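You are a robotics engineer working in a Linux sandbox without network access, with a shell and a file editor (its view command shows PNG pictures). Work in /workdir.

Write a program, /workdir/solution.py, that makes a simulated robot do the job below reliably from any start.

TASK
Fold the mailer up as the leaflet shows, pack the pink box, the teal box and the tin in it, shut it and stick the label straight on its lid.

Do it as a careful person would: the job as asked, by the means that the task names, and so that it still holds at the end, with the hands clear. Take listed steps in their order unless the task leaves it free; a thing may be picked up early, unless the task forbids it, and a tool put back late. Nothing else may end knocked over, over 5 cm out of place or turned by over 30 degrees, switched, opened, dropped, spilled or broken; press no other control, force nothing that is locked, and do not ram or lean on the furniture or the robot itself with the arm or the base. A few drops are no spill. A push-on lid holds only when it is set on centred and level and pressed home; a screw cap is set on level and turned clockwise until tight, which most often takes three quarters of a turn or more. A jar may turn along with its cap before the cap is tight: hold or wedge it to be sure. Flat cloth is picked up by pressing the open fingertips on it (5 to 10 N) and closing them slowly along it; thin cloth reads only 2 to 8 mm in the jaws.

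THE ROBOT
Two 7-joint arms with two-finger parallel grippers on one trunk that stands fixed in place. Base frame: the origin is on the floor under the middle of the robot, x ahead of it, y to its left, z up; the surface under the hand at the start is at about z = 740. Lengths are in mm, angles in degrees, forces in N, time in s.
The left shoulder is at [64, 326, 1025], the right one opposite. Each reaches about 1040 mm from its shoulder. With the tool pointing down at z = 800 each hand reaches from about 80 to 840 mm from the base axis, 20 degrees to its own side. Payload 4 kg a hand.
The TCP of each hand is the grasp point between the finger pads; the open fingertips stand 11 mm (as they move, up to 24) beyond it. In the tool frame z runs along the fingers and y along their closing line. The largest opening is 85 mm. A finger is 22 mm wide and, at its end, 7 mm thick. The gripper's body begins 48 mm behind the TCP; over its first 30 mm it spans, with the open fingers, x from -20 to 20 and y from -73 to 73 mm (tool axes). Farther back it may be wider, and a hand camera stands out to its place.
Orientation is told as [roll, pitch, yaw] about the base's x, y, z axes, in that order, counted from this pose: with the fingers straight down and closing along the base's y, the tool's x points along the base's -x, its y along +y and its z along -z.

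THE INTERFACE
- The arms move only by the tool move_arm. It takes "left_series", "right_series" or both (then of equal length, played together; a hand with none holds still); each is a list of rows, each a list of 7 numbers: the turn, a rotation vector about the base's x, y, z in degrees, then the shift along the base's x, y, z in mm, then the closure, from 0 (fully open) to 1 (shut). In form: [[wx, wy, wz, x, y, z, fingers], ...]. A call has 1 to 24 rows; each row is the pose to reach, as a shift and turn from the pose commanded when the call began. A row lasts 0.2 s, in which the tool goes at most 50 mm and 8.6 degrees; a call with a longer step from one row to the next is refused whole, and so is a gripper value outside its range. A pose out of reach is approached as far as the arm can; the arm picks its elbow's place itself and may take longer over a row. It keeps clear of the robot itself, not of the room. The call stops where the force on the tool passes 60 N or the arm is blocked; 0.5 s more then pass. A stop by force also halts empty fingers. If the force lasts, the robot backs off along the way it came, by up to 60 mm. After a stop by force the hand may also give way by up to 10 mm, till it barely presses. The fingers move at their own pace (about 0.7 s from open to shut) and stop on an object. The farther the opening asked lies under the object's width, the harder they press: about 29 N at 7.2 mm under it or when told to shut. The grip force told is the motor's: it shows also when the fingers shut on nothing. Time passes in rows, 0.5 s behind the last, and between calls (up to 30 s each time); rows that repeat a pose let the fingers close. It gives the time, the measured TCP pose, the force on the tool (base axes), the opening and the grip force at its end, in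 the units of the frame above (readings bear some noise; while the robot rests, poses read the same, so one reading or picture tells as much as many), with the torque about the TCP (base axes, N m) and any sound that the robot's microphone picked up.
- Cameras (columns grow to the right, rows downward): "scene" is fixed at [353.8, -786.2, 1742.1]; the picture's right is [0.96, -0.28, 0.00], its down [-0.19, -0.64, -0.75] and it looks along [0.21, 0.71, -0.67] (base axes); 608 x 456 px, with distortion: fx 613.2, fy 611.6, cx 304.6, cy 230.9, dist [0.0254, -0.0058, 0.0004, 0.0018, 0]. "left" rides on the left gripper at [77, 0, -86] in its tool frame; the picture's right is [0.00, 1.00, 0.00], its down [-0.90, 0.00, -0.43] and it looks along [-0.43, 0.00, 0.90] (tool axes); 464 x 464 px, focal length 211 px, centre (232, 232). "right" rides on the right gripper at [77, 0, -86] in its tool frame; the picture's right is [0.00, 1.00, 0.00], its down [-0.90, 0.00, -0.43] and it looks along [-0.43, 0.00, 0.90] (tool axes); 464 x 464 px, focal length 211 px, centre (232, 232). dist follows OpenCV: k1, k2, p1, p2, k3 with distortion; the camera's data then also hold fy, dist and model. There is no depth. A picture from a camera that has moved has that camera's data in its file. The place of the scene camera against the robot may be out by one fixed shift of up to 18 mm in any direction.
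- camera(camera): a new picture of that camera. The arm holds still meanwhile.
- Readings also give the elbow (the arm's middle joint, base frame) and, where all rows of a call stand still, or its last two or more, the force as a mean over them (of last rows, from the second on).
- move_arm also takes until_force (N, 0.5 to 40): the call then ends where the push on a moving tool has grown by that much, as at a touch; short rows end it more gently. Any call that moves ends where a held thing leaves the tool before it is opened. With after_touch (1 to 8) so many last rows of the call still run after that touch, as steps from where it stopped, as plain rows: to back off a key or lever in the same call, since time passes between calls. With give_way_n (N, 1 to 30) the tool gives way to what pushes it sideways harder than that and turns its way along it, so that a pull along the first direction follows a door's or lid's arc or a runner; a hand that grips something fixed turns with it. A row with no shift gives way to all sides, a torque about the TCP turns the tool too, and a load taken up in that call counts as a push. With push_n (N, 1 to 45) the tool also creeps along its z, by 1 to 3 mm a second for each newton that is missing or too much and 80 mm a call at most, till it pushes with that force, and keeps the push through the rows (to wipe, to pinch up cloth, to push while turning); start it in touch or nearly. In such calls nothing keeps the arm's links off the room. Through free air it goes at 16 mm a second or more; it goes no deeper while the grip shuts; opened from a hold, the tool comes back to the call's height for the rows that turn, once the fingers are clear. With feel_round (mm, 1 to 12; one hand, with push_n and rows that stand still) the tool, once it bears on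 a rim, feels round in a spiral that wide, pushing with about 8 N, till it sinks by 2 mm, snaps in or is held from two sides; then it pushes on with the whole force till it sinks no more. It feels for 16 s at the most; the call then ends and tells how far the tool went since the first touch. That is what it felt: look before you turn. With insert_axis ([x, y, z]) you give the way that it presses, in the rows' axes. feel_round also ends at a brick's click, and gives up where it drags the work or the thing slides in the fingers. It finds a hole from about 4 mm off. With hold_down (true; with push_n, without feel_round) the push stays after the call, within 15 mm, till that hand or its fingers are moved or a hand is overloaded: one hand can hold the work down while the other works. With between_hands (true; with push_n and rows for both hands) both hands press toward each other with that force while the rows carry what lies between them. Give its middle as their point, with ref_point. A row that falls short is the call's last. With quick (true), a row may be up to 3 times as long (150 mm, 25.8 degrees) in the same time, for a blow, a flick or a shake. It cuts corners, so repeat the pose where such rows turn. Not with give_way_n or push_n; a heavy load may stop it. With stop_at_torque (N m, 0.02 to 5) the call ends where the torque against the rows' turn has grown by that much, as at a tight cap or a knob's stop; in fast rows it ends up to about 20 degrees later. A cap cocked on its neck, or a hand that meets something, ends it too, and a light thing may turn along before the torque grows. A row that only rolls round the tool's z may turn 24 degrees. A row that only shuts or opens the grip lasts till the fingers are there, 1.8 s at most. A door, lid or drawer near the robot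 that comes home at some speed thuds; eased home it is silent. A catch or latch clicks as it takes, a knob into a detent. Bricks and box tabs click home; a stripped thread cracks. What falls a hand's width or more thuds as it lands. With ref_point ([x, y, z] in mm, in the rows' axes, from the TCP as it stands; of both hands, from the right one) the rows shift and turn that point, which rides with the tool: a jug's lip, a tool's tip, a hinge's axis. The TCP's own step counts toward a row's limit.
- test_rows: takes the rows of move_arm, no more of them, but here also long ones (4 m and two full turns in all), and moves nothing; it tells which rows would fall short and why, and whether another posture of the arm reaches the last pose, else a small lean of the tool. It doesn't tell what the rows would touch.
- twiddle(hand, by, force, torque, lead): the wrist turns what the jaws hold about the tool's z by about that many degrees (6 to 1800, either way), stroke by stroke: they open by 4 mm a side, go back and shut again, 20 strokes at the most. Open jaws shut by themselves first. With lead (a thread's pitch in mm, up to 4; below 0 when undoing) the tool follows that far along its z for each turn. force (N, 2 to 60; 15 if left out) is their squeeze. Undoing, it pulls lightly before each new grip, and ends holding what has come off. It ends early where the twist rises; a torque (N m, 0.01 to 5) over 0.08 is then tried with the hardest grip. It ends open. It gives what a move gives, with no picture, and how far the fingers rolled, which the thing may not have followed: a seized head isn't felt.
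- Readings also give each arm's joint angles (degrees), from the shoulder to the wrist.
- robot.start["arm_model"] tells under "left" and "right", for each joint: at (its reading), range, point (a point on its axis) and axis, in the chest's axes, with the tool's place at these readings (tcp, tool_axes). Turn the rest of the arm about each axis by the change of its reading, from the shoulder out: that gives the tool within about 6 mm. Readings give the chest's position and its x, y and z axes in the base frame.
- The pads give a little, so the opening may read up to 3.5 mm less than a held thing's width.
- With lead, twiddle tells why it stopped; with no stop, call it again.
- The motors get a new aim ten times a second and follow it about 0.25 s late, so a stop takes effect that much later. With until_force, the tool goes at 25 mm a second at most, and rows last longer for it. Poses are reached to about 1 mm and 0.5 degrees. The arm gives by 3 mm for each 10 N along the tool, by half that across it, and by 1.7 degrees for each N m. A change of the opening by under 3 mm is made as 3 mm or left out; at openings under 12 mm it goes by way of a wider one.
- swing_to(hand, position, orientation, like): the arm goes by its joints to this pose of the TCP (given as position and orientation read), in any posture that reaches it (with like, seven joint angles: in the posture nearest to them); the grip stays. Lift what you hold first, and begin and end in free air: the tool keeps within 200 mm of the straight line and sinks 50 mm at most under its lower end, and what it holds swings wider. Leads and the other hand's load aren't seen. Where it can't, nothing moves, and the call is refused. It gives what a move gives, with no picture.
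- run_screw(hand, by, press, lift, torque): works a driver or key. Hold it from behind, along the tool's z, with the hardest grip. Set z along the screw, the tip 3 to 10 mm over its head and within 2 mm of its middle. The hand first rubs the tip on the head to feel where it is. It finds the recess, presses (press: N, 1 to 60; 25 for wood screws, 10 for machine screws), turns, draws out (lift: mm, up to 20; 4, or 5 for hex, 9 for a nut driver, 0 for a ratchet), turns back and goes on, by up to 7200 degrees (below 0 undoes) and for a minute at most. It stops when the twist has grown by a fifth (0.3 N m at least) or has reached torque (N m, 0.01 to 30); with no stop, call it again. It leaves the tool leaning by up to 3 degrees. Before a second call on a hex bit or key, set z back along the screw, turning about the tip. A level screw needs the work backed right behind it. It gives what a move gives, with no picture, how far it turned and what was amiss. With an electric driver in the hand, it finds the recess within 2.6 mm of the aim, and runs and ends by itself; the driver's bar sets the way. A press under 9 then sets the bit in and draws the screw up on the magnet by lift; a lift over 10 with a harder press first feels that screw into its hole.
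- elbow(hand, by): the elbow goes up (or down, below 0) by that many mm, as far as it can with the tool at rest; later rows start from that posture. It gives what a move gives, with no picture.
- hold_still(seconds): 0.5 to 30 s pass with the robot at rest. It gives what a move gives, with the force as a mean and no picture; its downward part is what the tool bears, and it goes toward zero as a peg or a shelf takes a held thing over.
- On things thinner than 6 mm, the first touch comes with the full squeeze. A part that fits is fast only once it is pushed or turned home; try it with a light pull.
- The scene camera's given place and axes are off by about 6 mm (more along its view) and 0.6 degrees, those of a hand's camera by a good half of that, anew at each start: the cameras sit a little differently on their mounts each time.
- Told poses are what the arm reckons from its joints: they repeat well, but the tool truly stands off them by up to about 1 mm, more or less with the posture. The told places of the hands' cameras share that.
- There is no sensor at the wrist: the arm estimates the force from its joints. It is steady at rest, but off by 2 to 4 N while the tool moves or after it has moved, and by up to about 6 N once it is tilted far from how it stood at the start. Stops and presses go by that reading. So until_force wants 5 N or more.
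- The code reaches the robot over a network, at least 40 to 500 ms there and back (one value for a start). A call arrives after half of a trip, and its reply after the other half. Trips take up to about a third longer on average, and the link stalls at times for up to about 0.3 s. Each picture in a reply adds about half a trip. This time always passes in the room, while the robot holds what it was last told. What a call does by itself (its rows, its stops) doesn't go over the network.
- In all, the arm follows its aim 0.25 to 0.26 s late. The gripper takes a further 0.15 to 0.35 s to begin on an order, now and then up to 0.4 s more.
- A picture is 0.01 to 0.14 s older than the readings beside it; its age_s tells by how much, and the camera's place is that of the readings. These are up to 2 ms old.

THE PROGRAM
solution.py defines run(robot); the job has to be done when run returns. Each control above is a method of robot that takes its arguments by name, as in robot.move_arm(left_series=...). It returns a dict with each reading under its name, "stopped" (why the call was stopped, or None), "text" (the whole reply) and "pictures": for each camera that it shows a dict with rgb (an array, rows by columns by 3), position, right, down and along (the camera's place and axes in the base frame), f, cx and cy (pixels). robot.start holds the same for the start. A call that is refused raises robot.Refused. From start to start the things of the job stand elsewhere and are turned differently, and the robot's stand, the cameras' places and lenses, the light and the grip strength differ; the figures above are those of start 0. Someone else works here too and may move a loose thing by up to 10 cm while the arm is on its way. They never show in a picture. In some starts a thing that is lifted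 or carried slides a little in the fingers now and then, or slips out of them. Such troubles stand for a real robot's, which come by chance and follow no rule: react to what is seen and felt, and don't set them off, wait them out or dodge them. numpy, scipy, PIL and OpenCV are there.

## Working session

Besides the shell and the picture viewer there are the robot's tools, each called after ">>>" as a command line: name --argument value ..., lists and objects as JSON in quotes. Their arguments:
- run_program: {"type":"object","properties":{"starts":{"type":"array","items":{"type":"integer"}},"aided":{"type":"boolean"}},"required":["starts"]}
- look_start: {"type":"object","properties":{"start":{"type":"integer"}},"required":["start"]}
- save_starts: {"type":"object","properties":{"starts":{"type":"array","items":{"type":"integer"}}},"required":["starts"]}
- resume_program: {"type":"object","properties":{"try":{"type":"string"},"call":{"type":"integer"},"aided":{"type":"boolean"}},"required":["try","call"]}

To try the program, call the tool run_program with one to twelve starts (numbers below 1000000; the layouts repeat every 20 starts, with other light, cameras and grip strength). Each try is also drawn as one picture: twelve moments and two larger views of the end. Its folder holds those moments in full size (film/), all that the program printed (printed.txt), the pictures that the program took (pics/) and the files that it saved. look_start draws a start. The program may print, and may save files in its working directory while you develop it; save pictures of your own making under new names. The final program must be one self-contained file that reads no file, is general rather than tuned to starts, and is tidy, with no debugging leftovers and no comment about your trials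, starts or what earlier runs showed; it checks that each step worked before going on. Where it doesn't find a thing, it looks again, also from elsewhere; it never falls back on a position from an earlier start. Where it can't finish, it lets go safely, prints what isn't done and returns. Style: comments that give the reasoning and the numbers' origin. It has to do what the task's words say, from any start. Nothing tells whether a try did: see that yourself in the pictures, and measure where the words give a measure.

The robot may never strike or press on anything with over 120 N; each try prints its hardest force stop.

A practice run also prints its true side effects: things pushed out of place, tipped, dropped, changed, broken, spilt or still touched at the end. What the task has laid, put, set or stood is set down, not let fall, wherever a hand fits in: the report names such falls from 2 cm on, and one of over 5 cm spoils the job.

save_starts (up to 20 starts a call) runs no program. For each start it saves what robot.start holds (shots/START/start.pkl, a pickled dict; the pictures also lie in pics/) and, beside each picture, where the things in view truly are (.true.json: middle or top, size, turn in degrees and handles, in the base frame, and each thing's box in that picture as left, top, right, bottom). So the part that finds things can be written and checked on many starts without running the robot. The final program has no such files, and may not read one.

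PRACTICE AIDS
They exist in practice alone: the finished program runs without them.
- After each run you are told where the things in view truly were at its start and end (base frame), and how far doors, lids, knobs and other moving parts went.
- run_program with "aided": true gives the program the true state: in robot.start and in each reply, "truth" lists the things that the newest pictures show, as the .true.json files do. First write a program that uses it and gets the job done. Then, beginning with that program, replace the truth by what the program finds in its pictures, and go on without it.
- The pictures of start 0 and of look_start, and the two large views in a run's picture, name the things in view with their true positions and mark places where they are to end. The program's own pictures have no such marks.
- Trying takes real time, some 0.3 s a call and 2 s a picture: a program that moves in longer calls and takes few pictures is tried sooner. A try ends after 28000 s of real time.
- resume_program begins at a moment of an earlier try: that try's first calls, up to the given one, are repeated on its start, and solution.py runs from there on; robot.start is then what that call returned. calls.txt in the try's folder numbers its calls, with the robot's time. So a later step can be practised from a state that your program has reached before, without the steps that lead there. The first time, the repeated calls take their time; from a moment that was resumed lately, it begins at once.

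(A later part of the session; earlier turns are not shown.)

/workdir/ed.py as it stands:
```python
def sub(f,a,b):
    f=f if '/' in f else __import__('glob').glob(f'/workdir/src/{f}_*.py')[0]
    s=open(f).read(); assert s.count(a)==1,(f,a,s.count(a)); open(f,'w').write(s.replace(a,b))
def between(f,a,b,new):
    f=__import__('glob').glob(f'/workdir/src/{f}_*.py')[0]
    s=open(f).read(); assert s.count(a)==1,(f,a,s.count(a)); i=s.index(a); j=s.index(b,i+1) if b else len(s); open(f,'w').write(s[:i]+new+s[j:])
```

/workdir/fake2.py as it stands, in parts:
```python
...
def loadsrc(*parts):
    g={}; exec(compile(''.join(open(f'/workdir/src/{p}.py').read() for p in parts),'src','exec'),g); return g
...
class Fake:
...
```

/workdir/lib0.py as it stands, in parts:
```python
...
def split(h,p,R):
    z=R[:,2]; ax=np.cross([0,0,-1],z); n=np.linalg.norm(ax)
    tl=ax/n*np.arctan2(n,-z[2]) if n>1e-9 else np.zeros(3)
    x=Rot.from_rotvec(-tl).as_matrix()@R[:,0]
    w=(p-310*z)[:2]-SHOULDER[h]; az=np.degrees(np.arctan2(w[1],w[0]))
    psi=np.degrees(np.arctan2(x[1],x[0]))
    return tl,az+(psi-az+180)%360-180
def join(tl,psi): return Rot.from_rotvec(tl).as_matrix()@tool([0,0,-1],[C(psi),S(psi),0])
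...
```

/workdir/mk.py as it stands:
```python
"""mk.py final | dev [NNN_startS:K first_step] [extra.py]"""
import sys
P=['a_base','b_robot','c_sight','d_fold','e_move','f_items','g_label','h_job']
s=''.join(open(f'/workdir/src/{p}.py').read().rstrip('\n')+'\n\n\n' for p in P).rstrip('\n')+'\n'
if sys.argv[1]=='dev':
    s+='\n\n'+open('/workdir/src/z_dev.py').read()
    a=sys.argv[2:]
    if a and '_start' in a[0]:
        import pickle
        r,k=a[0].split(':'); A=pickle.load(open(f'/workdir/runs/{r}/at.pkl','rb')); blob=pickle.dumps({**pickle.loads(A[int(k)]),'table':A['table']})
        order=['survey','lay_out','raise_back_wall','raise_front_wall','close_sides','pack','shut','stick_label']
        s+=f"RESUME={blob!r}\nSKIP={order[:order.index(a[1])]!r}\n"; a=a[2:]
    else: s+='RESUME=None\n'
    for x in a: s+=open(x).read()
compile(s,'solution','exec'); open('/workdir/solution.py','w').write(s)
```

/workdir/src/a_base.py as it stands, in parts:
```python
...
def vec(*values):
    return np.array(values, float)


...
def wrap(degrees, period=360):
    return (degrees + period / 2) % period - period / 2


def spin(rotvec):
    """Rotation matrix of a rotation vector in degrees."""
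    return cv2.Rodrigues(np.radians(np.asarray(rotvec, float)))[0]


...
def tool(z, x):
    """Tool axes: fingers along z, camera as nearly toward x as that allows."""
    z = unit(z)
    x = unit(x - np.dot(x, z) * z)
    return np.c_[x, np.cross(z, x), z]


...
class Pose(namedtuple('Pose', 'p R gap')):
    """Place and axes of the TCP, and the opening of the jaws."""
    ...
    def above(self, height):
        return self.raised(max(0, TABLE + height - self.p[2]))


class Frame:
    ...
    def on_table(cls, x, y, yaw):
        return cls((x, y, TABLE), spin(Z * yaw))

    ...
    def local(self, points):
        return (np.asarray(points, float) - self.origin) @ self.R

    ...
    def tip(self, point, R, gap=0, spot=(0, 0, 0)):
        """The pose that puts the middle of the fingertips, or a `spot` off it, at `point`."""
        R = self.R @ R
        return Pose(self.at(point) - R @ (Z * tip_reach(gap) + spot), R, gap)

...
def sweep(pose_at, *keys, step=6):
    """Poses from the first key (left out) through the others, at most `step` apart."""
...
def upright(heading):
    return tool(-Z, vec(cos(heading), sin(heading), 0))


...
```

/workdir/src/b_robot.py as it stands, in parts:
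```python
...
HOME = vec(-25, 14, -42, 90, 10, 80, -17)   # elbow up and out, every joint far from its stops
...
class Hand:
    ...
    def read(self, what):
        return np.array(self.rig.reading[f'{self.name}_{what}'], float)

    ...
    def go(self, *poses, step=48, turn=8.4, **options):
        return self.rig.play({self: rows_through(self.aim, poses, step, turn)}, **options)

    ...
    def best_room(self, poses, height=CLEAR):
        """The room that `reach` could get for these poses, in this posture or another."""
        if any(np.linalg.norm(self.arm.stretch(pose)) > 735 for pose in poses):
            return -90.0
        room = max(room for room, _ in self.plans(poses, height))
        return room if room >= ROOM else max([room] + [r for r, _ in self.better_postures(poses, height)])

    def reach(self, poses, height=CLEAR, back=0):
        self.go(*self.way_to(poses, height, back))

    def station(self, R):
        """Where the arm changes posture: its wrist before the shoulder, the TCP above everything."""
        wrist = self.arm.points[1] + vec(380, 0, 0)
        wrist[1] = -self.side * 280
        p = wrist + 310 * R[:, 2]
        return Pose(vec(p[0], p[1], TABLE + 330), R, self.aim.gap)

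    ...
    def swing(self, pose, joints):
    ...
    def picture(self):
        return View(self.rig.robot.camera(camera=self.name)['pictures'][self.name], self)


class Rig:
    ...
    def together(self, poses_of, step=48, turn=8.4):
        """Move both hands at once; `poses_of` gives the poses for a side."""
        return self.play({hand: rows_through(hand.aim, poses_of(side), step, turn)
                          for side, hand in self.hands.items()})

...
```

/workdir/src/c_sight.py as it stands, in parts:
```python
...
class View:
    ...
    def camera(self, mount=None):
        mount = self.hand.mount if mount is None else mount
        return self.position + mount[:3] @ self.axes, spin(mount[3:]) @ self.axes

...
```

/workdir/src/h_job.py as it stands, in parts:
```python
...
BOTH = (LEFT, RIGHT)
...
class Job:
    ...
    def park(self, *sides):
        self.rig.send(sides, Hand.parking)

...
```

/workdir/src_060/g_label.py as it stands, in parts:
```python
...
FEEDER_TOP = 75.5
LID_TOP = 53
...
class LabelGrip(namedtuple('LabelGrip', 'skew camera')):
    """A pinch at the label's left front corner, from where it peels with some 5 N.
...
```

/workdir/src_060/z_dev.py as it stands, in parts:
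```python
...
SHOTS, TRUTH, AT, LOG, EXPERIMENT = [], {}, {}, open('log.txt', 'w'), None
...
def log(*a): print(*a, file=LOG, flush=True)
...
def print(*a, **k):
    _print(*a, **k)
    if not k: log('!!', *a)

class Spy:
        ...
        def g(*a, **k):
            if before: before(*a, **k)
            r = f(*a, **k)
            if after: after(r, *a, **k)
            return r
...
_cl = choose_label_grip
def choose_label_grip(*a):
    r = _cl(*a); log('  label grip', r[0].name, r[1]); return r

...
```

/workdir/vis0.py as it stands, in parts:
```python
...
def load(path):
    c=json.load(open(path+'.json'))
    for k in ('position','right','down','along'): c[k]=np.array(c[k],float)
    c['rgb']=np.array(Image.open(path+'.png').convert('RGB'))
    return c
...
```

View /workdir/v/m1.png

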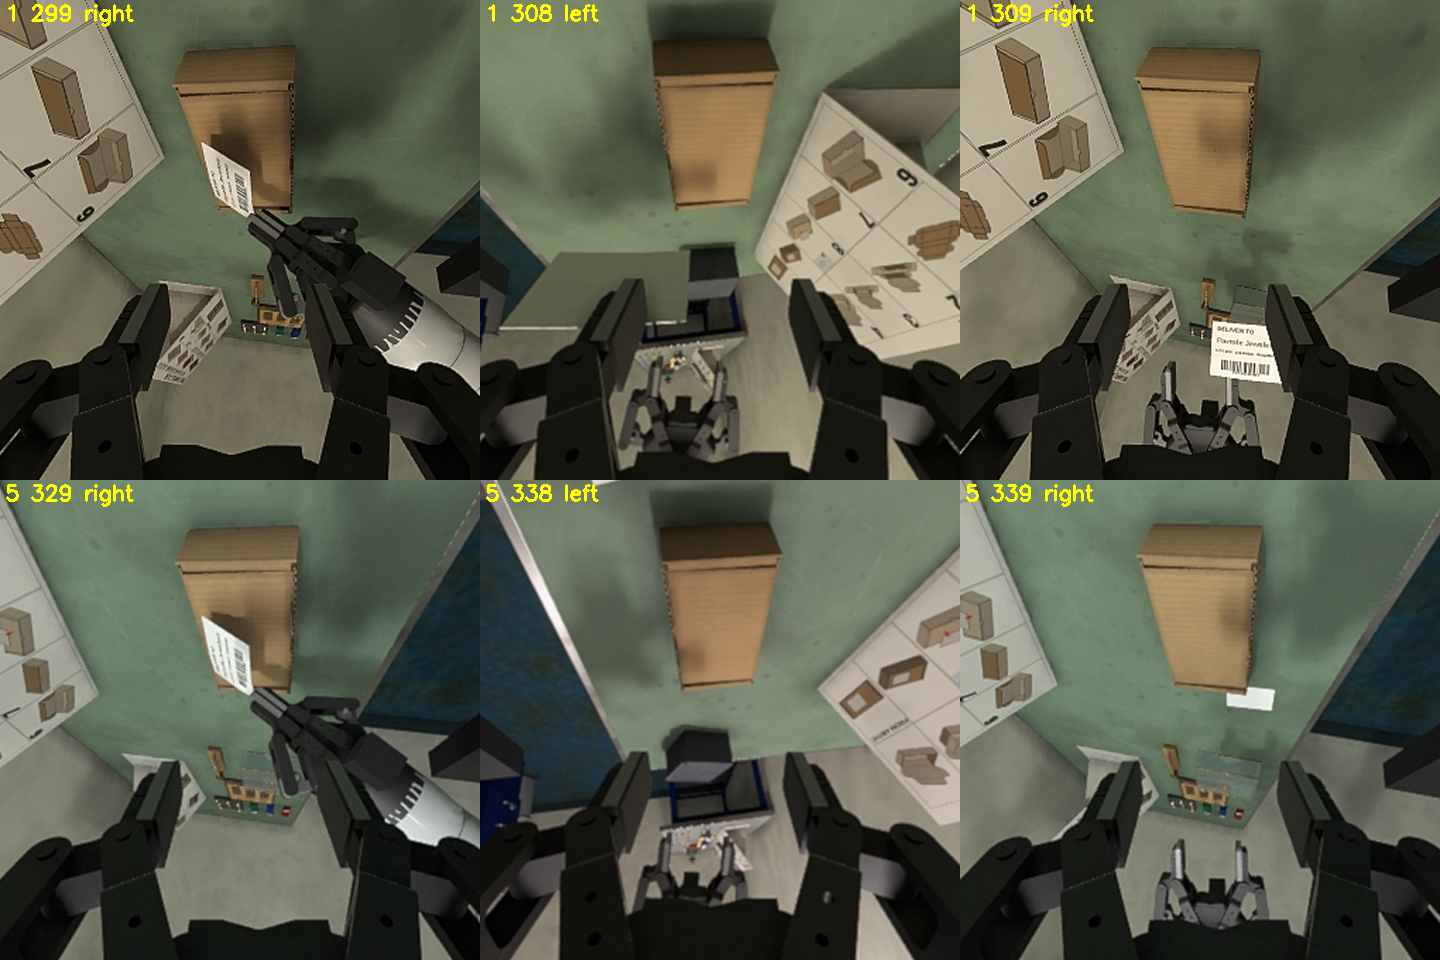

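```bash
cd /workdir && cat > t18.py <<'E'
import json,pickle,numpy as np,fake2
from fake2 import loadsrc
G=loadsrc('a_base','b_robot','c_sight','d_fold','e_move','f_items','g_label','h_job'); globals().update({k:v for k,v in G.items() if k[0]!='_'})
class LG(namedtuple('LG','corner skew camera')):
    def at(self, frame, height, pitch, gap=0, pulled=0, off=0, ahead=0):
        bend = spin(-X * pitch)
        R = bend @ spin(Z * self.skew*self.corner) @ tool(Y, self.camera * X)
        return frame.tip(vec(31*self.corner, -10 + ahead, height) + bend @ vec(0, -12 - pulled, off), R, gap)
    peeling,laying=LabelGrip.peeling,LabelGrip.laying
import glob
print('            '+' '.join(f'{h[0]}{"LR"[c>0]}{s:<3}' for h in ('left','right') for c in (-1,1) for s in (0,15,30,45)))
for st in range(20):
    t=None
    for f in glob.glob(f'shots/{st}/pics/*.true.json'):
        T=json.load(open(f)); T=T if isinstance(T,list) else T['things']
        t=next((x for x in T if x['name']=='label'),t)
    f=fake2.Fake(G,st,q={'left':HOME,'right':HOME}); rig=Rig(f)
    feeder=Frame.on_table(*t['centre'][:2],t['yaw']); place=Frame.on_table(570,20,-87); o=[]
    for hand in rig.hands.values():
        for c in (-1,1):
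            for s in (0,15,30,45):
                r=max(hand.best_room(g.peeling(feeder)+g.laying(place),190) for g in (LG(c,s,1),LG(c,s,-1)))
                o.append(f'{r:4.0f} ' if r>0 else '   . ')
    print(f"{st:2d} {t['centre'][0]:.0f},{t['centre'][1]:.0f},{t['yaw']:4.0f}",' '.join(o),flush=True)
E
time python3 t18.py
```

```text
            lL0   lL15  lL30  lL45  lR0   lR15  lR30  lR45  rL0   rL15  rL30  rL45  rR0   rR15  rR30  rR45 
 0 670,-181,-114   22    10     5     8    31    13     .     .    33    33    25     .    23    13     9     9 
 1 570,-342, -90    .    10     5     8     .     .     .     .     .     .    10     .     .     0     9    13 
 2 543,-398, -62    .     .     5     8     .     .     .     .     6     .     .     .    16    13     9    13 
 3 684,-298, -76    .     7     5     8     .     .     .     .    12    12    18     .    16    13     9    13 
 4 569,-350,-126   17    10     5     8     .     .     .     .    17    32    22     .     6     .     .     . 
 5 529,-360,-113   17    10     5     8     .     .     .     .     .    12    23     .     .     .     .     0 
 6 730,-201, -99    7    10     5     8     .     .     .     .    31    36    24     .    23    13     9    13 
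 7 683,-405,-104    .     .     .     .     .     .     .     .    15    23    24     .    12    13     9    13 
 8 625,-394, -59    .     .     .     8     .     .     .     .    19     6     .     .    22    13     9    12 
 9 741,-336,-104    .     .     .     .     .     .     .     .    28    36    24     .    23    13     9    13 
10 744,-327, -88    .     .     5     8     .     .     .     .    23    27    25     .    23    13     9    13 
11 641,-356, -55    .     .     .     8     .     .     .     .    21     8     0     .    22    13     9     9 
12 476,-314,-121   22    10     5     8    31     9     .     .     4    20    28     .     .     .     .     . 
13 580,-386, -95    .    10     5     8     .     .     .     .     .     .    12     .     .     2     9    13 
14 603,-409, -75    .     .     5     8     .     .     .     .     4     .     .     .    13    13     9    13 
15 773,-397,-120    .     .     .     .     .     .     .     .    33    36     4     .    23    13     9    13 
16 709,-400,-114    .     .     .     .     .     .     .     .    26    36    23     .    19    13     9    13 
17 579,-416, -95    .     .     5     8     .     .     .     .     .     .     9     .     .     5     9    13 
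18 673,-331, -74    .     .     5     8     .     .     .     .    12     8    13     .    18    13     9    13 
19 664,-349, -69    .     .     5     8     .     .     .     .    14     6     7     .    21    13     9    13 
real	1m34.084s
user	1m33.993s
sys	0m0.084s
```

```bash
cd /workdir && python3 - <<'E'
from ed import *
between('g',"class LabelGrip(","def choose_label_grip",'''class LabelGrip(namedtuple('LabelGrip', 'corner skew camera')):
    """A pinch at one of the label's front corners, the fingers pointing `skew` toward its middle.

    Pulled at its middle the label holds with over 20 N, which would tip the feeder.
    """

    def at(self, frame, height, pitch, gap=0, pulled=0, off=0, ahead=0):
        bend = spin(-X * pitch)
        R = bend @ spin(Z * self.corner * self.skew) @ tool(Y, self.camera * X)
        return frame.tip(vec(self.corner * 31, -10 + ahead, height) + bend @ vec(0, -12 - pulled, off), R, gap)

    def peeling(self, feeder):
        def at(*values, **options):
            return self.at(feeder, FEEDER_TOP, *values, **options)

        return [at(25, 24, off=-2), at(25), *sweep(at, 25, 68, step=5), at(68, pulled=12), at(68, pulled=75)]

    def laying(self, place):
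        """The far edge, 40 mm from the bend, touches first and stays put while the rest comes down."""
        def at(z):
            return self.at(place, LID_TOP + z, 30, ahead=40 - np.sqrt(40 ** 2 - min(z, 20) ** 2))

        return [self.at(place, LID_TOP + 100, 68), at(50), at(24), *sweep(at, 24, 5, step=4)]


''')
E
cat > x_peel.py <<'E'

V={670:(1,-1,0),570:(1,1,45),543:(1,1,15),684:(1,1,30),569:(1,-1,30),529:(-1,-1,30),730:(1,1,0),683:(1,-1,15),625:(1,1,45),744:(-1,-1,45),641:(1,1,30),580:(1,1,30)}
def EXPERIMENT(job):
    spy=job.rig.robot; rig=job.rig
    rig.together(lambda side: [job.hands[side].aim.above(330)])
    for hand in job.hands.values(): hand.swing(hand.station(upright(0)), HOME)
    spy.camera(camera='scene'); t=TRUTH['label']; f0=np.array(TRUTH['label feeder']['centre'])
    feeder=Frame.on_table(*t['centre'][:2],t['yaw']); place=Frame.on_table(570,20,-87)
    side,c,s=V[int(t['centre'][0])]; hand=job.hands[side]; other=job.hands[-side]
    job.park(*BOTH)
    grip=max((LabelGrip(c,s,cam) for cam in (1,-1)),key=lambda g:hand.best_room(g.peeling(feeder)+g.laying(place),190))
    log(hand.name,grip)
    hand.reach(grip.peeling(feeder) + grip.laying(place), 190, back=40)
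    around, shut, *bend, free, up = grip.peeling(feeder)
    hand.go(around, step=8); F0=hand.read('contact_force'); o=[]
    def note(k):
        t=TRUTH['label']; f=TRUTH['label feeder']
        o.append(f"{k}:{np.linalg.norm(hand.read('contact_force')-F0):.0f}/t{t['tilt']}"+(f"!{np.linalg.norm(f['centre']-f0):.0f}" if np.linalg.norm(f['centre']-f0)>1 else ''))
    hand.go(*[shut]*5); note('shut')
    hand.go(*bend[:4]); note('b'); hand.go(*bend[4:]); note('b')
    for p in (2,4,6,8,10,12,15,18,22,26,32):
        hand.go(grip.at(feeder,FEEDER_TOP,68,pulled=p),step=1.5); note(p)
        if '!' in o[-1] and int(o[-1].split('!')[1])>12: break
    log(' '.join(o))
    if '!' in o[-1]: return
    hand.go(up,step=20)
    hand.go(grip.laying(place)[0],grip.at(place,LID_TOP+30,12))
    R=place.R@tool(-Z,side*X)
    other.reach([Pose(place.at((0,0,LID_TOP+190))-R@vec(77,0,-86),R,85)])
    other.picture(); t=TRUTH['label']
    log('hover',place.local(t['centre']).round(0),wrap(t['yaw']+87),t['tilt'])
    SHOTS[-1]['place']=(570,20,-87)
E
sed -i 's/^def choose_label_grip(\*a)/def choose_label_grip(*a)/' src/z_dev.py; python3 mk.py dev x_peel.py
```

```text
(no output)
```

>>> run_program --starts '[0,1,2,3,4,5,6,7,8,10,11,13]' --aided true

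```text
start 0: the program ran to its end; ended at 57 s after 25 calls; force stops 0; side effects: rp label is still touched; picture: runs/063_start0/film.png
truly, at the start (base frame, mm): mailer middle [606.0, 66.0, 741.0], turned -116.0 degrees; pink box middle [514.0, 333.0, 752.0], turned 168.0 degrees; mailer inside top [609.0, 65.0, 743.0], turned -116.0 degrees; teal box middle [752.0, 320.0, 752.0], turned -117.0 degrees; tin middle [744.0, 431.0, 750.0], turned 116.0 degrees; label middle [670.0, -181.0, 816.0], turned -114.0 degrees; mailer left front ear middle [589.0, 198.0, 741.0], turned to -0.0 degrees (shut 90.0, open 0.0); mailer right inner wall middle [530.0, -89.0, 741.0], turned to 0.0 degrees (shut 90.0, open 0.0); mailer right front ear middle [492.0, -2.0, 741.0], turned to -0.0 degrees (shut 90.0, open 0.0); mailer right wall top middle [542.0, -65.0, 741.0], turned to 0.0 degrees (shut 90.0, open 0.0); mailer right outer wall middle [554.0, -40.0, 741.0], turned to -0.0 degrees (shut 90.0, open 0.0); mailer front wall middle [539.0, 98.0, 741.0], turned to 0.0 degrees (shut 90.0, open 0.0); mailer right back ear middle [623.0, -65.0, 741.0], turned to 0.0 degrees (shut 90.0, open 0.0); mailer left wall top middle [669.0, 198.0, 741.0], turned to 0.0 degrees (shut 90.0, open 0.0); mailer left outer wall middle [657.0, 173.0, 741.0], turned to -0.0 degrees (shut 90.0, open 0.0); mailer left inner wall middle [681.0, 222.0, 741.0], turned to 0.0 degrees (shut 90.0, open 0.0)
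truly, at the end (base frame, mm): mailer middle [606.0, 66.0, 741.0], turned -116.0 degrees; pink box middle [514.0, 333.0, 752.0], turned 168.0 degrees; mailer inside top [609.0, 65.0, 743.0], turned -116.0 degrees; teal box middle [752.0, 320.0, 752.0], turned -117.0 degrees; tin middle [744.0, 431.0, 750.0], turned 116.0 degrees; label middle [571.0, 20.0, 817.0], turned -88.0 degrees; mailer front wall middle [539.0, 98.0, 741.0], turned to 0.0 degrees (shut 90.0, open 0.0); mailer right front ear middle [492.0, -2.0, 741.0], turned to -0.0 degrees (shut 90.0, open 0.0); mailer right outer wall middle [554.0, -40.0, 741.0], turned to -0.0 degrees (shut 90.0, open 0.0); mailer right wall top middle [542.0, -65.0, 741.0], turned to 0.0 degrees (shut 90.0, open 0.0); mailer right inner wall middle [530.0, -89.0, 741.0], turned to 0.0 degrees (shut 90.0, open 0.0); mailer back wall middle [672.0, 34.0, 741.0], turned to -0.0 degrees (shut 90.0, open 0.0); mailer right back ear middle [623.0, -65.0, 741.0], turned to 0.0 degrees (shut 90.0, open 0.0); mailer left front ear middle [589.0, 198.0, 741.0], turned to -0.0 degrees (shut 90.0, open 0.0); mailer left outer wall middle [657.0, 173.0, 741.0], turned to -0.0 degrees (shut 90.0, open 0.0); mailer left wall top middle [669.0, 198.0, 741.0], turned to 0.0 degrees (shut 90.0, open 0.0)
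truly, parts that move: mailer left front ear turns from 90 (shut) to 0 (open) degrees: -0 at the start, -0 to -0 on the way, -0 at the end; mailer right inner wall turns from 90 (shut) to 0 (open) degrees: 0 at the start, 0 to 0 on the way, 0 at the end; mailer right front ear turns from 90 (shut) to 0 (open) degrees: -0 at the start, -0 to -0 on the way, -0 at the end; mailer right wall top turns from 90 (shut) to 0 (open) degrees: 0 at the start, 0 to 0 on the way, 0 at the end; mailer right outer wall turns from 90 (shut) to 0 (open) degrees: -0 at the start, -0 to -0 on the way, -0 at the end; mailer front wall turns from 90 (shut) to 0 (open) degrees: 0 at the start, 0 to 0 on the way, 0 at the end; mailer right back ear turns from 90 (shut) to 0 (open) degrees: 0 at the start, 0 to 0 on the way, 0 at the end; mailer left wall top turns from 90 (shut) to 0 (open) degrees: 0 at the start, 0 to 0 on the way, 0 at the end

start 1: the program ran to its end; ended at 58 s after 25 calls; force stops 0; side effects: rp label is still touched; picture: runs/063_start1/film.png
truly, at the start (base frame, mm): mailer middle [535.0, -51.0, 741.0], turned 49.0 degrees; pink box middle [531.0, 247.0, 752.0], turned -129.0 degrees; mailer inside top [532.0, -48.0, 743.0], turned 49.0 degrees; teal box middle [380.0, 207.0, 752.0], turned 8.0 degrees; tin middle [755.0, 283.0, 750.0], turned -36.0 degrees; label middle [570.0, -342.0, 816.0], turned -90.0 degrees; mailer right lid wing middle [489.0, 121.0, 741.0], turned to 0.0 degrees (shut 90.0, open 0.0); mailer left wall top middle [439.0, -161.0, 741.0], turned to 0.0 degrees (shut 90.0, open 0.0); mailer left inner wall middle [421.0, -181.0, 741.0], turned to 0.0 degrees (shut 90.0, open 0.0); mailer left outer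 wall middle [457.0, -140.0, 741.0], turned to -0.0 degrees (shut 90.0, open 0.0); mailer left back ear middle [407.0, -87.0, 741.0], turned to 0.0 degrees (shut 90.0, open 0.0); mailer left front ear middle [516.0, -182.0, 741.0], turned to -0.0 degrees (shut 90.0, open 0.0); mailer right back ear middle [553.0, 81.0, 741.0], turned to 0.0 degrees (shut 90.0, open 0.0); mailer tuck flap middle [373.0, 91.0, 741.0], turned to -0.0 degrees (shut 90.0, open 0.0); mailer lid middle [424.0, 46.0, 741.0], turned to -0.0 degrees (shut 90.0, open 0.0); mailer left lid wing middle [358.0, -29.0, 741.0], turned to 0.0 degrees (shut 90.0, open 0.0)
truly, at the end (base frame, mm): mailer middle [535.0, -51.0, 741.0], turned 49.0 degrees; pink box middle [531.0, 247.0, 752.0], turned -129.0 degrees; mailer inside top [532.0, -48.0, 743.0], turned 49.0 degrees; teal box middle [380.0, 207.0, 752.0], turned 8.0 degrees; tin middle [755.0, 283.0, 750.0], turned -36.0 degrees; label middle [570.0, 20.0, 817.0], turned -86.0 degrees; mailer back wall middle [479.0, -2.0, 741.0], turned to -0.0 degrees (shut 90.0, open 0.0); mailer front wall middle [590.0, -99.0, 741.0], turned to 0.0 degrees (shut 90.0, open 0.0); mailer right outer wall middle [612.0, 38.0, 741.0], turned to -0.0 degrees (shut 90.0, open 0.0); mailer right back ear middle [553.0, 81.0, 741.0], turned to 0.0 degrees (shut 90.0, open 0.0); mailer right front ear middle [662.0, -15.0, 741.0], turned to -0.0 degrees (shut 90.0, open 0.0); mailer right wall top middle [631.0, 59.0, 741.0], turned to 0.0 degrees (shut 90.0, open 0.0); mailer lid middle [424.0, 46.0, 741.0], turned to -0.0 degrees (shut 90.0, open 0.0); mailer left outer wall middle [457.0, -140.0, 741.0], turned to -0.0 degrees (shut 90.0, open 0.0); mailer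 left back ear middle [407.0, -87.0, 741.0], turned to 0.0 degrees (shut 90.0, open 0.0); mailer right lid wing middle [489.0, 121.0, 741.0], turned to 0.0 degrees (shut 90.0, open 0.0)
truly, parts that move: mailer right lid wing turns from 90 (shut) to 0 (open) degrees: 0 at the start, 0 to 0 on the way, 0 at the end; mailer left wall top turns from 90 (shut) to 0 (open) degrees: 0 at the start, 0 to 0 on the way, 0 at the end; mailer left inner wall turns from 90 (shut) to 0 (open) degrees: 0 at the start, 0 to 0 on the way, 0 at the end; mailer left outer wall turns from 90 (shut) to 0 (open) degrees: -0 at the start, -0 to -0 on the way, -0 at the end; mailer left back ear turns from 90 (shut) to 0 (open) degrees: 0 at the start, 0 to 0 on the way, 0 at the end; mailer left front ear turns from 90 (shut) to 0 (open) degrees: -0 at the start, -0 to -0 on the way, -0 at the end; mailer right back ear turns from 90 (shut) to 0 (open) degrees: 0 at the start, 0 to 0 on the way, 0 at the end; mailer tuck flap turns from 90 (shut) to 0 (open) degrees: -0 at the start, -0 to -0 on the way, -0 at the end

start 2: the program ran to its end; ended at 64 s after 25 calls; force stops 0; side effects: rp label is still touched; picture: runs/063_start2/film.png
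truly, at the start (base frame, mm): mailer middle [622.0, 16.0, 741.0], turned -10.0 degrees; pink box middle [456.0, 276.0, 752.0], turned -67.0 degrees; mailer inside top [623.0, 20.0, 743.0], turned -10.0 degrees; teal box middle [755.0, 316.0, 752.0], turned 1.0 degrees; tin middle [538.0, 311.0, 750.0], turned 107.0 degrees; label middle [543.0, -398.0, 816.0], turned -62.0 degrees; mailer left lid wing middle [549.0, 178.0, 741.0], turned to 0.0 degrees (shut 90.0, open 0.0); clear hood middle [533.0, 535.0, 768.0], turned -90.0 degrees; mailer tuck flap middle [658.0, 228.0, 741.0], turned to -0.0 degrees (shut 90.0, open 0.0); mailer left front ear middle [500.0, -37.0, 741.0], turned to -0.0 degrees (shut 90.0, open 0.0); rose gold name plate middle [683.0, 462.0, 760.0], turned -90.0 degrees; mailer lid middle [647.0, 160.0, 741.0], turned to -0.0 degrees (shut 90.0, open 0.0); mailer left back ear middle [525.0, 106.0, 741.0], turned to 0.0 degrees (shut 90.0, open 0.0); mailer left wall top middle [478.0, 40.0, 741.0], turned to 0.0 degrees (shut 90.0, open 0.0); mailer left inner wall middle [451.0, 45.0, 741.0], turned to 0.0 degrees (shut 90.0, open 0.0); white gold name plate middle [683.0, 510.0, 760.0], turned -90.0 degrees
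truly, at the end (base frame, mm): mailer middle [622.0, 16.0, 741.0], turned -10.0 degrees; pink box middle [456.0, 276.0, 752.0], turned -67.0 degrees; mailer inside top [623.0, 20.0, 743.0], turned -10.0 degrees; teal box middle [755.0, 316.0, 752.0], turned 1.0 degrees; tin middle [538.0, 311.0, 750.0], turned 107.0 degrees; label middle [572.0, 20.0, 818.0], turned -87.0 degrees; mailer left front ear middle [500.0, -37.0, 741.0], turned to -0.0 degrees (shut 90.0, open 0.0); mailer left outer wall middle [506.0, 36.0, 741.0], turned to -0.0 degrees (shut 90.0, open 0.0); mailer left wall top middle [478.0, 40.0, 741.0], turned to 0.0 degrees (shut 90.0, open 0.0); mailer front wall middle [609.0, -57.0, 741.0], turned to 0.0 degrees (shut 90.0, open 0.0); mailer left inner wall middle [451.0, 45.0, 741.0], turned to 0.0 degrees (shut 90.0, open 0.0); mailer left back ear middle [525.0, 106.0, 741.0], turned to 0.0 degrees (shut 90.0, open 0.0); mailer back wall middle [634.0, 89.0, 741.0], turned to -0.0 degrees (shut 90.0, open 0.0); mailer left lid wing middle [549.0, 178.0, 741.0], turned to 0.0 degrees (shut 90.0, open 0.0); mailer lid middle [647.0, 160.0, 741.0], turned to -0.0 degrees (shut 90.0, open 0.0); mailer right front ear middle [719.0, -75.0, 741.0], turned to -0.0 degrees (shut 90.0, open 0.0)
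truly, parts that move: mailer left lid wing turns from 90 (shut) to 0 (open) degrees: 0 at the start, 0 to 0 on the way, 0 at the end; mailer tuck flap turns from 90 (shut) to 0 (open) degrees: -0 at the start, -0 to -0 on the way, -0 at the end; mailer left front ear turns from 90 (shut) to 0 (open) degrees: -0 at the start, -0 to -0 on the way, -0 at the end; mailer lid turns from 90 (shut) to 0 (open) degrees: -0 at the start, -0 to -0 on the way, -0 at the end; mailer left back ear turns from 90 (shut) to 0 (open) degrees: 0 at the start, 0 to 0 on the way, 0 at the end; mailer left wall top turns from 90 (shut) to 0 (open) degrees: 0 at the start, 0 to 0 on the way, 0 at the end; mailer left inner wall turns from 90 (shut) to 0 (open) degrees: 0 at the start, 0 to 0 on the way, 0 at the end; mailer front wall turns from 90 (shut) to 0 (open) degrees: 0 at the start, 0 to 0 on the way, 0 at the end

start 3: the program ran to its end; ended at 50 s after 25 calls; force stops 0; side effects: rp label is still touched; picture: runs/063_start3/film.png
truly, at the start (base frame, mm): mailer middle [622.0, -18.0, 741.0], turned -62.0 degrees; pink box middle [637.0, 343.0, 752.0], turned -137.0 degrees; mailer inside top [625.0, -16.0, 743.0], turned -62.0 degrees; teal box middle [595.0, 220.0, 752.0], turned 83.0 degrees; tin middle [772.0, 206.0, 750.0], turned -139.0 degrees; label middle [684.0, -298.0, 816.0], turned -76.0 degrees; mailer left inner wall middle [539.0, 135.0, 741.0], turned to 0.0 degrees (shut 90.0, open 0.0); mailer left wall top middle [552.0, 111.0, 741.0], turned to -0.0 degrees (shut 90.0, open 0.0); mailer left outer wall middle [566.0, 86.0, 741.0], turned to -0.0 degrees (shut 90.0, open 0.0); mailer left back ear middle [633.0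, 115.0, 741.0], turned to 0.0 degrees (shut 90.0, open 0.0); mailer left front ear middle [505.0, 46.0, 741.0], turned to -0.0 degrees (shut 90.0, open 0.0); mailer left lid wing middle [704.0, 140.0, 741.0], turned to 0.0 degrees (shut 90.0, open 0.0); mailer front wall middle [557.0, -53.0, 741.0], turned to 0.0 degrees (shut 90.0, open 0.0); mailer right front ear middle [610.0, -150.0, 741.0], turned to -0.0 degrees (shut 90.0, open 0.0); mailer back wall middle [687.0, 18.0, 741.0], turned to -0.0 degrees (shut 90.0, open 0.0); mailer right outer wall middle [678.0, -121.0, 741.0], turned to -0.0 degrees (shut 90.0, open 0.0)
truly, at the end (base frame, mm): mailer middle [622.0, -18.0, 741.0], turned -62.0 degrees; pink box middle [637.0, 343.0, 752.0], turned -137.0 degrees; mailer inside top [625.0, -16.0, 743.0], turned -62.0 degrees; teal box middle [595.0, 220.0, 752.0], turned 83.0 degrees; tin middle [772.0, 206.0, 750.0], turned -139.0 degrees; label middle [578.0, 18.0, 815.0], turned -92.0 degrees; mailer front wall middle [557.0, -53.0, 741.0], turned to 0.0 degrees (shut 90.0, open 0.0); mailer left front ear middle [505.0, 46.0, 741.0], turned to -0.0 degrees (shut 90.0, open 0.0); mailer left outer wall middle [566.0, 86.0, 741.0], turned to -0.0 degrees (shut 90.0, open 0.0); mailer left wall top middle [552.0, 111.0, 741.0], turned to -0.0 degrees (shut 90.0, open 0.0); mailer left inner wall middle [539.0, 135.0, 741.0], turned to 0.0 degrees (shut 90.0, open 0.0); mailer left back ear middle [633.0, 115.0, 741.0], turned to 0.0 degrees (shut 90.0, open 0.0); mailer right front ear middle [610.0, -150.0, 741.0], turned to -0.0 degrees (shut 90.0, open 0.0); mailer back wall middle [687.0, 18.0, 741.0], turned to -0.0 degrees (shut 90.0, open 0.0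); mailer right outer wall middle [678.0, -121.0, 741.0], turned to -0.0 degrees (shut 90.0, open 0.0); mailer left lid wing middle [704.0, 140.0, 741.0], turned to 0.0 degrees (shut 90.0, open 0.0)
truly, parts that move: mailer left inner wall turns from 90 (shut) to 0 (open) degrees: 0 at the start, 0 to 0 on the way, 0 at the end; mailer left wall top turns from 90 (shut) to 0 (open) degrees: -0 at the start, -0 to -0 on the way, -0 at the end; mailer left outer wall turns from 90 (shut) to 0 (open) degrees: -0 at the start, -0 to -0 on the way, -0 at the end; mailer left back ear turns from 90 (shut) to 0 (open) degrees: 0 at the start, 0 to 0 on the way, 0 at the end; mailer left front ear turns from 90 (shut) to 0 (open) degrees: -0 at the start, -0 to -0 on the way, -0 at the end; mailer left lid wing turns from 90 (shut) to 0 (open) degrees: 0 at the start, 0 to 0 on the way, 0 at the end; mailer front wall turns from 90 (shut) to 0 (open) degrees: 0 at the start, 0 to 0 on the way, 0 at the end; mailer right front ear turns from 90 (shut) to 0 (open) degrees: -0 at the start, -0 to -0 on the way, -0 at the end

start 4: the program ran to its end; ended at 62 s after 27 calls; force stops 0; side effects: rp label is still touched; picture: runs/063_start4/film.png
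truly, at the start (base frame, mm): mailer middle [565.0, -38.0, 741.0], turned -178.0 degrees; pink box middle [448.0, 281.0, 752.0], turned 91.0 degrees; mailer inside top [565.0, -42.0, 743.0], turned -178.0 degrees; teal box middle [720.0, 140.0, 752.0], turned 52.0 degrees; tin middle [565.0, 289.0, 750.0], turned 179.0 degrees; label middle [569.0, -350.0, 816.0], turned -126.0 degrees; rose gold name plate middle [683.0, 412.0, 760.0], turned -90.0 degrees; clear hood middle [533.0, 485.0, 768.0], turned -90.0 degrees; white gold name plate middle [683.0, 460.0, 760.0], turned -90.0 degrees; slotted strip middle [683.0, 460.0, 747.0], turned -90.0 degrees; mailer right back ear middle [456.0, -114.0, 741.0], turned to 0.0 degrees (shut 90.0, open 0.0); mailer right lid wing middle [470.0, -189.0, 741.0], turned to 0.0 degrees (shut 90.0, open 0.0); mailer right outer wall middle [447.0, -42.0, 741.0], turned to -0.0 degrees (shut 90.0, open 0.0); mailer right wall top middle [419.0, -43.0, 741.0], turned to -0.0 degrees (shut 90.0, open 0.0); mailer right inner wall middle [392.0, -44.0, 741.0], turned to -0.0 degrees (shut 90.0, open 0.0); yellow gold name plate middle [683.0, 508.0, 760.0], turned -90.0 degrees
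truly, at the end (base frame, mm): mailer middle [565.0, -38.0, 741.0], turned -178.0 degrees; pink box middle [448.0, 281.0, 752.0], turned 91.0 degrees; mailer inside top [565.0, -42.0, 743.0], turned -178.0 degrees; teal box middle [720.0, 140.0, 752.0], turned 52.0 degrees; tin middle [565.0, 289.0, 750.0], turned 179.0 degrees; label middle [569.0, 20.0, 817.0], turned -88.0 degrees; mailer front wall middle [562.0, 36.0, 741.0], turned to 0.0 degrees (shut 90.0, open 0.0); mailer right front ear middle [451.0, 31.0, 741.0], turned to -0.0 degrees (shut 90.0, open 0.0); mailer right outer wall middle [447.0, -42.0, 741.0], turned to -0.0 degrees (shut 90.0, open 0.0); mailer left front ear middle [673.0, 38.0, 741.0], turned to -0.0 degrees (shut 90.0, open 0.0); mailer right wall top middle [419.0, -43.0, 741.0], turned to -0.0 degrees (shut 90.0, open 0.0); mailer right inner wall middle [392.0, -44.0, 741.0], turned to -0.0 degrees (shut 90.0, open 0.0); mailer back wall middle [567.0, -112.0, 741.0], turned to -0.0 degrees (shut 90.0, open 0.0); mailer left outer wall middle [683.0, -34.0, 741.0], turned to -0.0 degrees (shut 90.0, open 0.0); mailer right back ear middle [456.0, -114.0, 741.0], turned to 0.0 degrees (shut 90.0, open 0.0); mailer left wall top middle [711.0, -33.0, 741.0], turned to -0.0 degrees (shut 90.0, open 0.0)
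truly, parts that move: mailer right back ear turns from 90 (shut) to 0 (open) degrees: 0 at the start, 0 to 0 on the way, 0 at the end; mailer right lid wing turns from 90 (shut) to 0 (open) degrees: 0 at the start, 0 to 0 on the way, 0 at the end; mailer right outer wall turns from 90 (shut) to 0 (open) degrees: -0 at the start, -0 to -0 on the way, -0 at the end; mailer right wall top turns from 90 (shut) to 0 (open) degrees: -0 at the start, -0 to -0 on the way, -0 at the end; mailer right inner wall turns from 90 (shut) to 0 (open) degrees: -0 at the start, -0 to -0 on the way, -0 at the end; mailer back wall turns from 90 (shut) to 0 (open) degrees: -0 at the start, -0 to -0 on the way, -0 at the end; mailer lid turns from 90 (shut) to 0 (open) degrees: -0 at the start, -0 to -0 on the way, -0 at the end; mailer right front ear turns from 90 (shut) to 0 (open) degrees: -0 at the start, -0 to -0 on the way, -0 at the end

start 5: the program ran to its end; ended at 42 s after 21 calls; force stops 0; side effects: rp label is still touched; picture: runs/063_start5/film.png
truly, at the start (base frame, mm): mailer middle [597.0, 107.0, 741.0], turned -145.0 degrees; pink box middle [592.0, 330.0, 752.0], turned -145.0 degrees; mailer inside top [599.0, 104.0, 743.0], turned -145.0 degrees; teal box middle [666.0, 384.0, 752.0], turned -28.0 degrees; tin middle [482.0, 245.0, 750.0], turned 82.0 degrees; label middle [529.0, -360.0, 816.0], turned -113.0 degrees; clear hood middle [533.0, 535.0, 768.0], turned -90.0 degrees; mailer right inner wall middle [456.0, 7.0, 741.0], turned to 0.0 degrees (shut 90.0, open 0.0); mailer right wall top middle [478.0, 23.0, 741.0], turned to 0.0 degrees (shut 90.0, open 0.0); mailer right outer wall middle [501.0, 39.0, 741.0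], turned to -0.0 degrees (shut 90.0, open 0.0); mailer right front ear middle [464.0, 102.0, 741.0], turned to -0.0 degrees (shut 90.0, open 0.0); mailer right back ear middle [548.0, -16.0, 741.0], turned to 0.0 degrees (shut 90.0, open 0.0); rose gold name plate middle [683.0, 462.0, 760.0], turned -90.0 degrees; mailer right lid wing middle [601.0, -70.0, 741.0], turned to 0.0 degrees (shut 90.0, open 0.0); mailer front wall middle [554.0, 167.0, 741.0], turned to 0.0 degrees (shut 90.0, open 0.0); mailer left front ear middle [646.0, 231.0, 741.0], turned to -0.0 degrees (shut 90.0, open 0.0)
truly, at the end (base frame, mm): mailer middle [597.0, 107.0, 741.0], turned -145.0 degrees; pink box middle [592.0, 330.0, 752.0], turned -145.0 degrees; mailer inside top [599.0, 104.0, 743.0], turned -145.0 degrees; teal box middle [666.0, 384.0, 752.0], turned -28.0 degrees; tin middle [482.0, 245.0, 750.0], turned 82.0 degrees; label middle [514.0, -356.0, 839.0], turned -113.0 degrees; label feeder middle [575.0, -380.0, 777.0], turned -113.0 degrees; mailer right lid wing middle [601.0, -70.0, 741.0], turned to 0.0 degrees (shut 90.0, open 0.0); mailer right back ear middle [548.0, -16.0, 741.0], turned to 0.0 degrees (shut 90.0, open 0.0); mailer tuck flap middle [721.0, -68.0, 741.0], turned to -0.0 degrees (shut 90.0, open 0.0); mailer right inner wall middle [456.0, 7.0, 741.0], turned to 0.0 degrees (shut 90.0, open 0.0); mailer right wall top middle [478.0, 23.0, 741.0], turned to 0.0 degrees (shut 90.0, open 0.0); mailer lid middle [682.0, -12.0, 741.0], turned to -0.0 degrees (shut 90.0, open 0.0); mailer right outer wall middle [501.0, 39.0, 741.0], turned to -0.0 degrees (shut 90.0, open 0.0); mailer back wall middle [640.0, 47.0, 741.0], turned to -0.0 degrees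 (shut 90.0, open 0.0); mailer right front ear middle [464.0, 102.0, 741.0], turned to -0.0 degrees (shut 90.0, open 0.0)
truly, parts that move: mailer right inner wall turns from 90 (shut) to 0 (open) degrees: 0 at the start, 0 to 0 on the way, 0 at the end; mailer right wall top turns from 90 (shut) to 0 (open) degrees: 0 at the start, 0 to 0 on the way, 0 at the end; mailer right outer wall turns from 90 (shut) to 0 (open) degrees: -0 at the start, -0 to -0 on the way, -0 at the end; mailer right front ear turns from 90 (shut) to 0 (open) degrees: -0 at the start, -0 to -0 on the way, -0 at the end; mailer right back ear turns from 90 (shut) to 0 (open) degrees: 0 at the start, 0 to 0 on the way, 0 at the end; mailer right lid wing turns from 90 (shut) to 0 (open) degrees: 0 at the start, 0 to 0 on the way, 0 at the end; mailer front wall turns from 90 (shut) to 0 (open) degrees: 0 at the start, 0 to 0 on the way, 0 at the end; mailer left front ear turns from 90 (shut) to 0 (open) degrees: -0 at the start, -0 to -0 on the way, -0 at the end

start 6: the program ran to its end; ended at 19 s after 4 calls; force stops 0; side effects: none; picture: runs/063_start6/film.png
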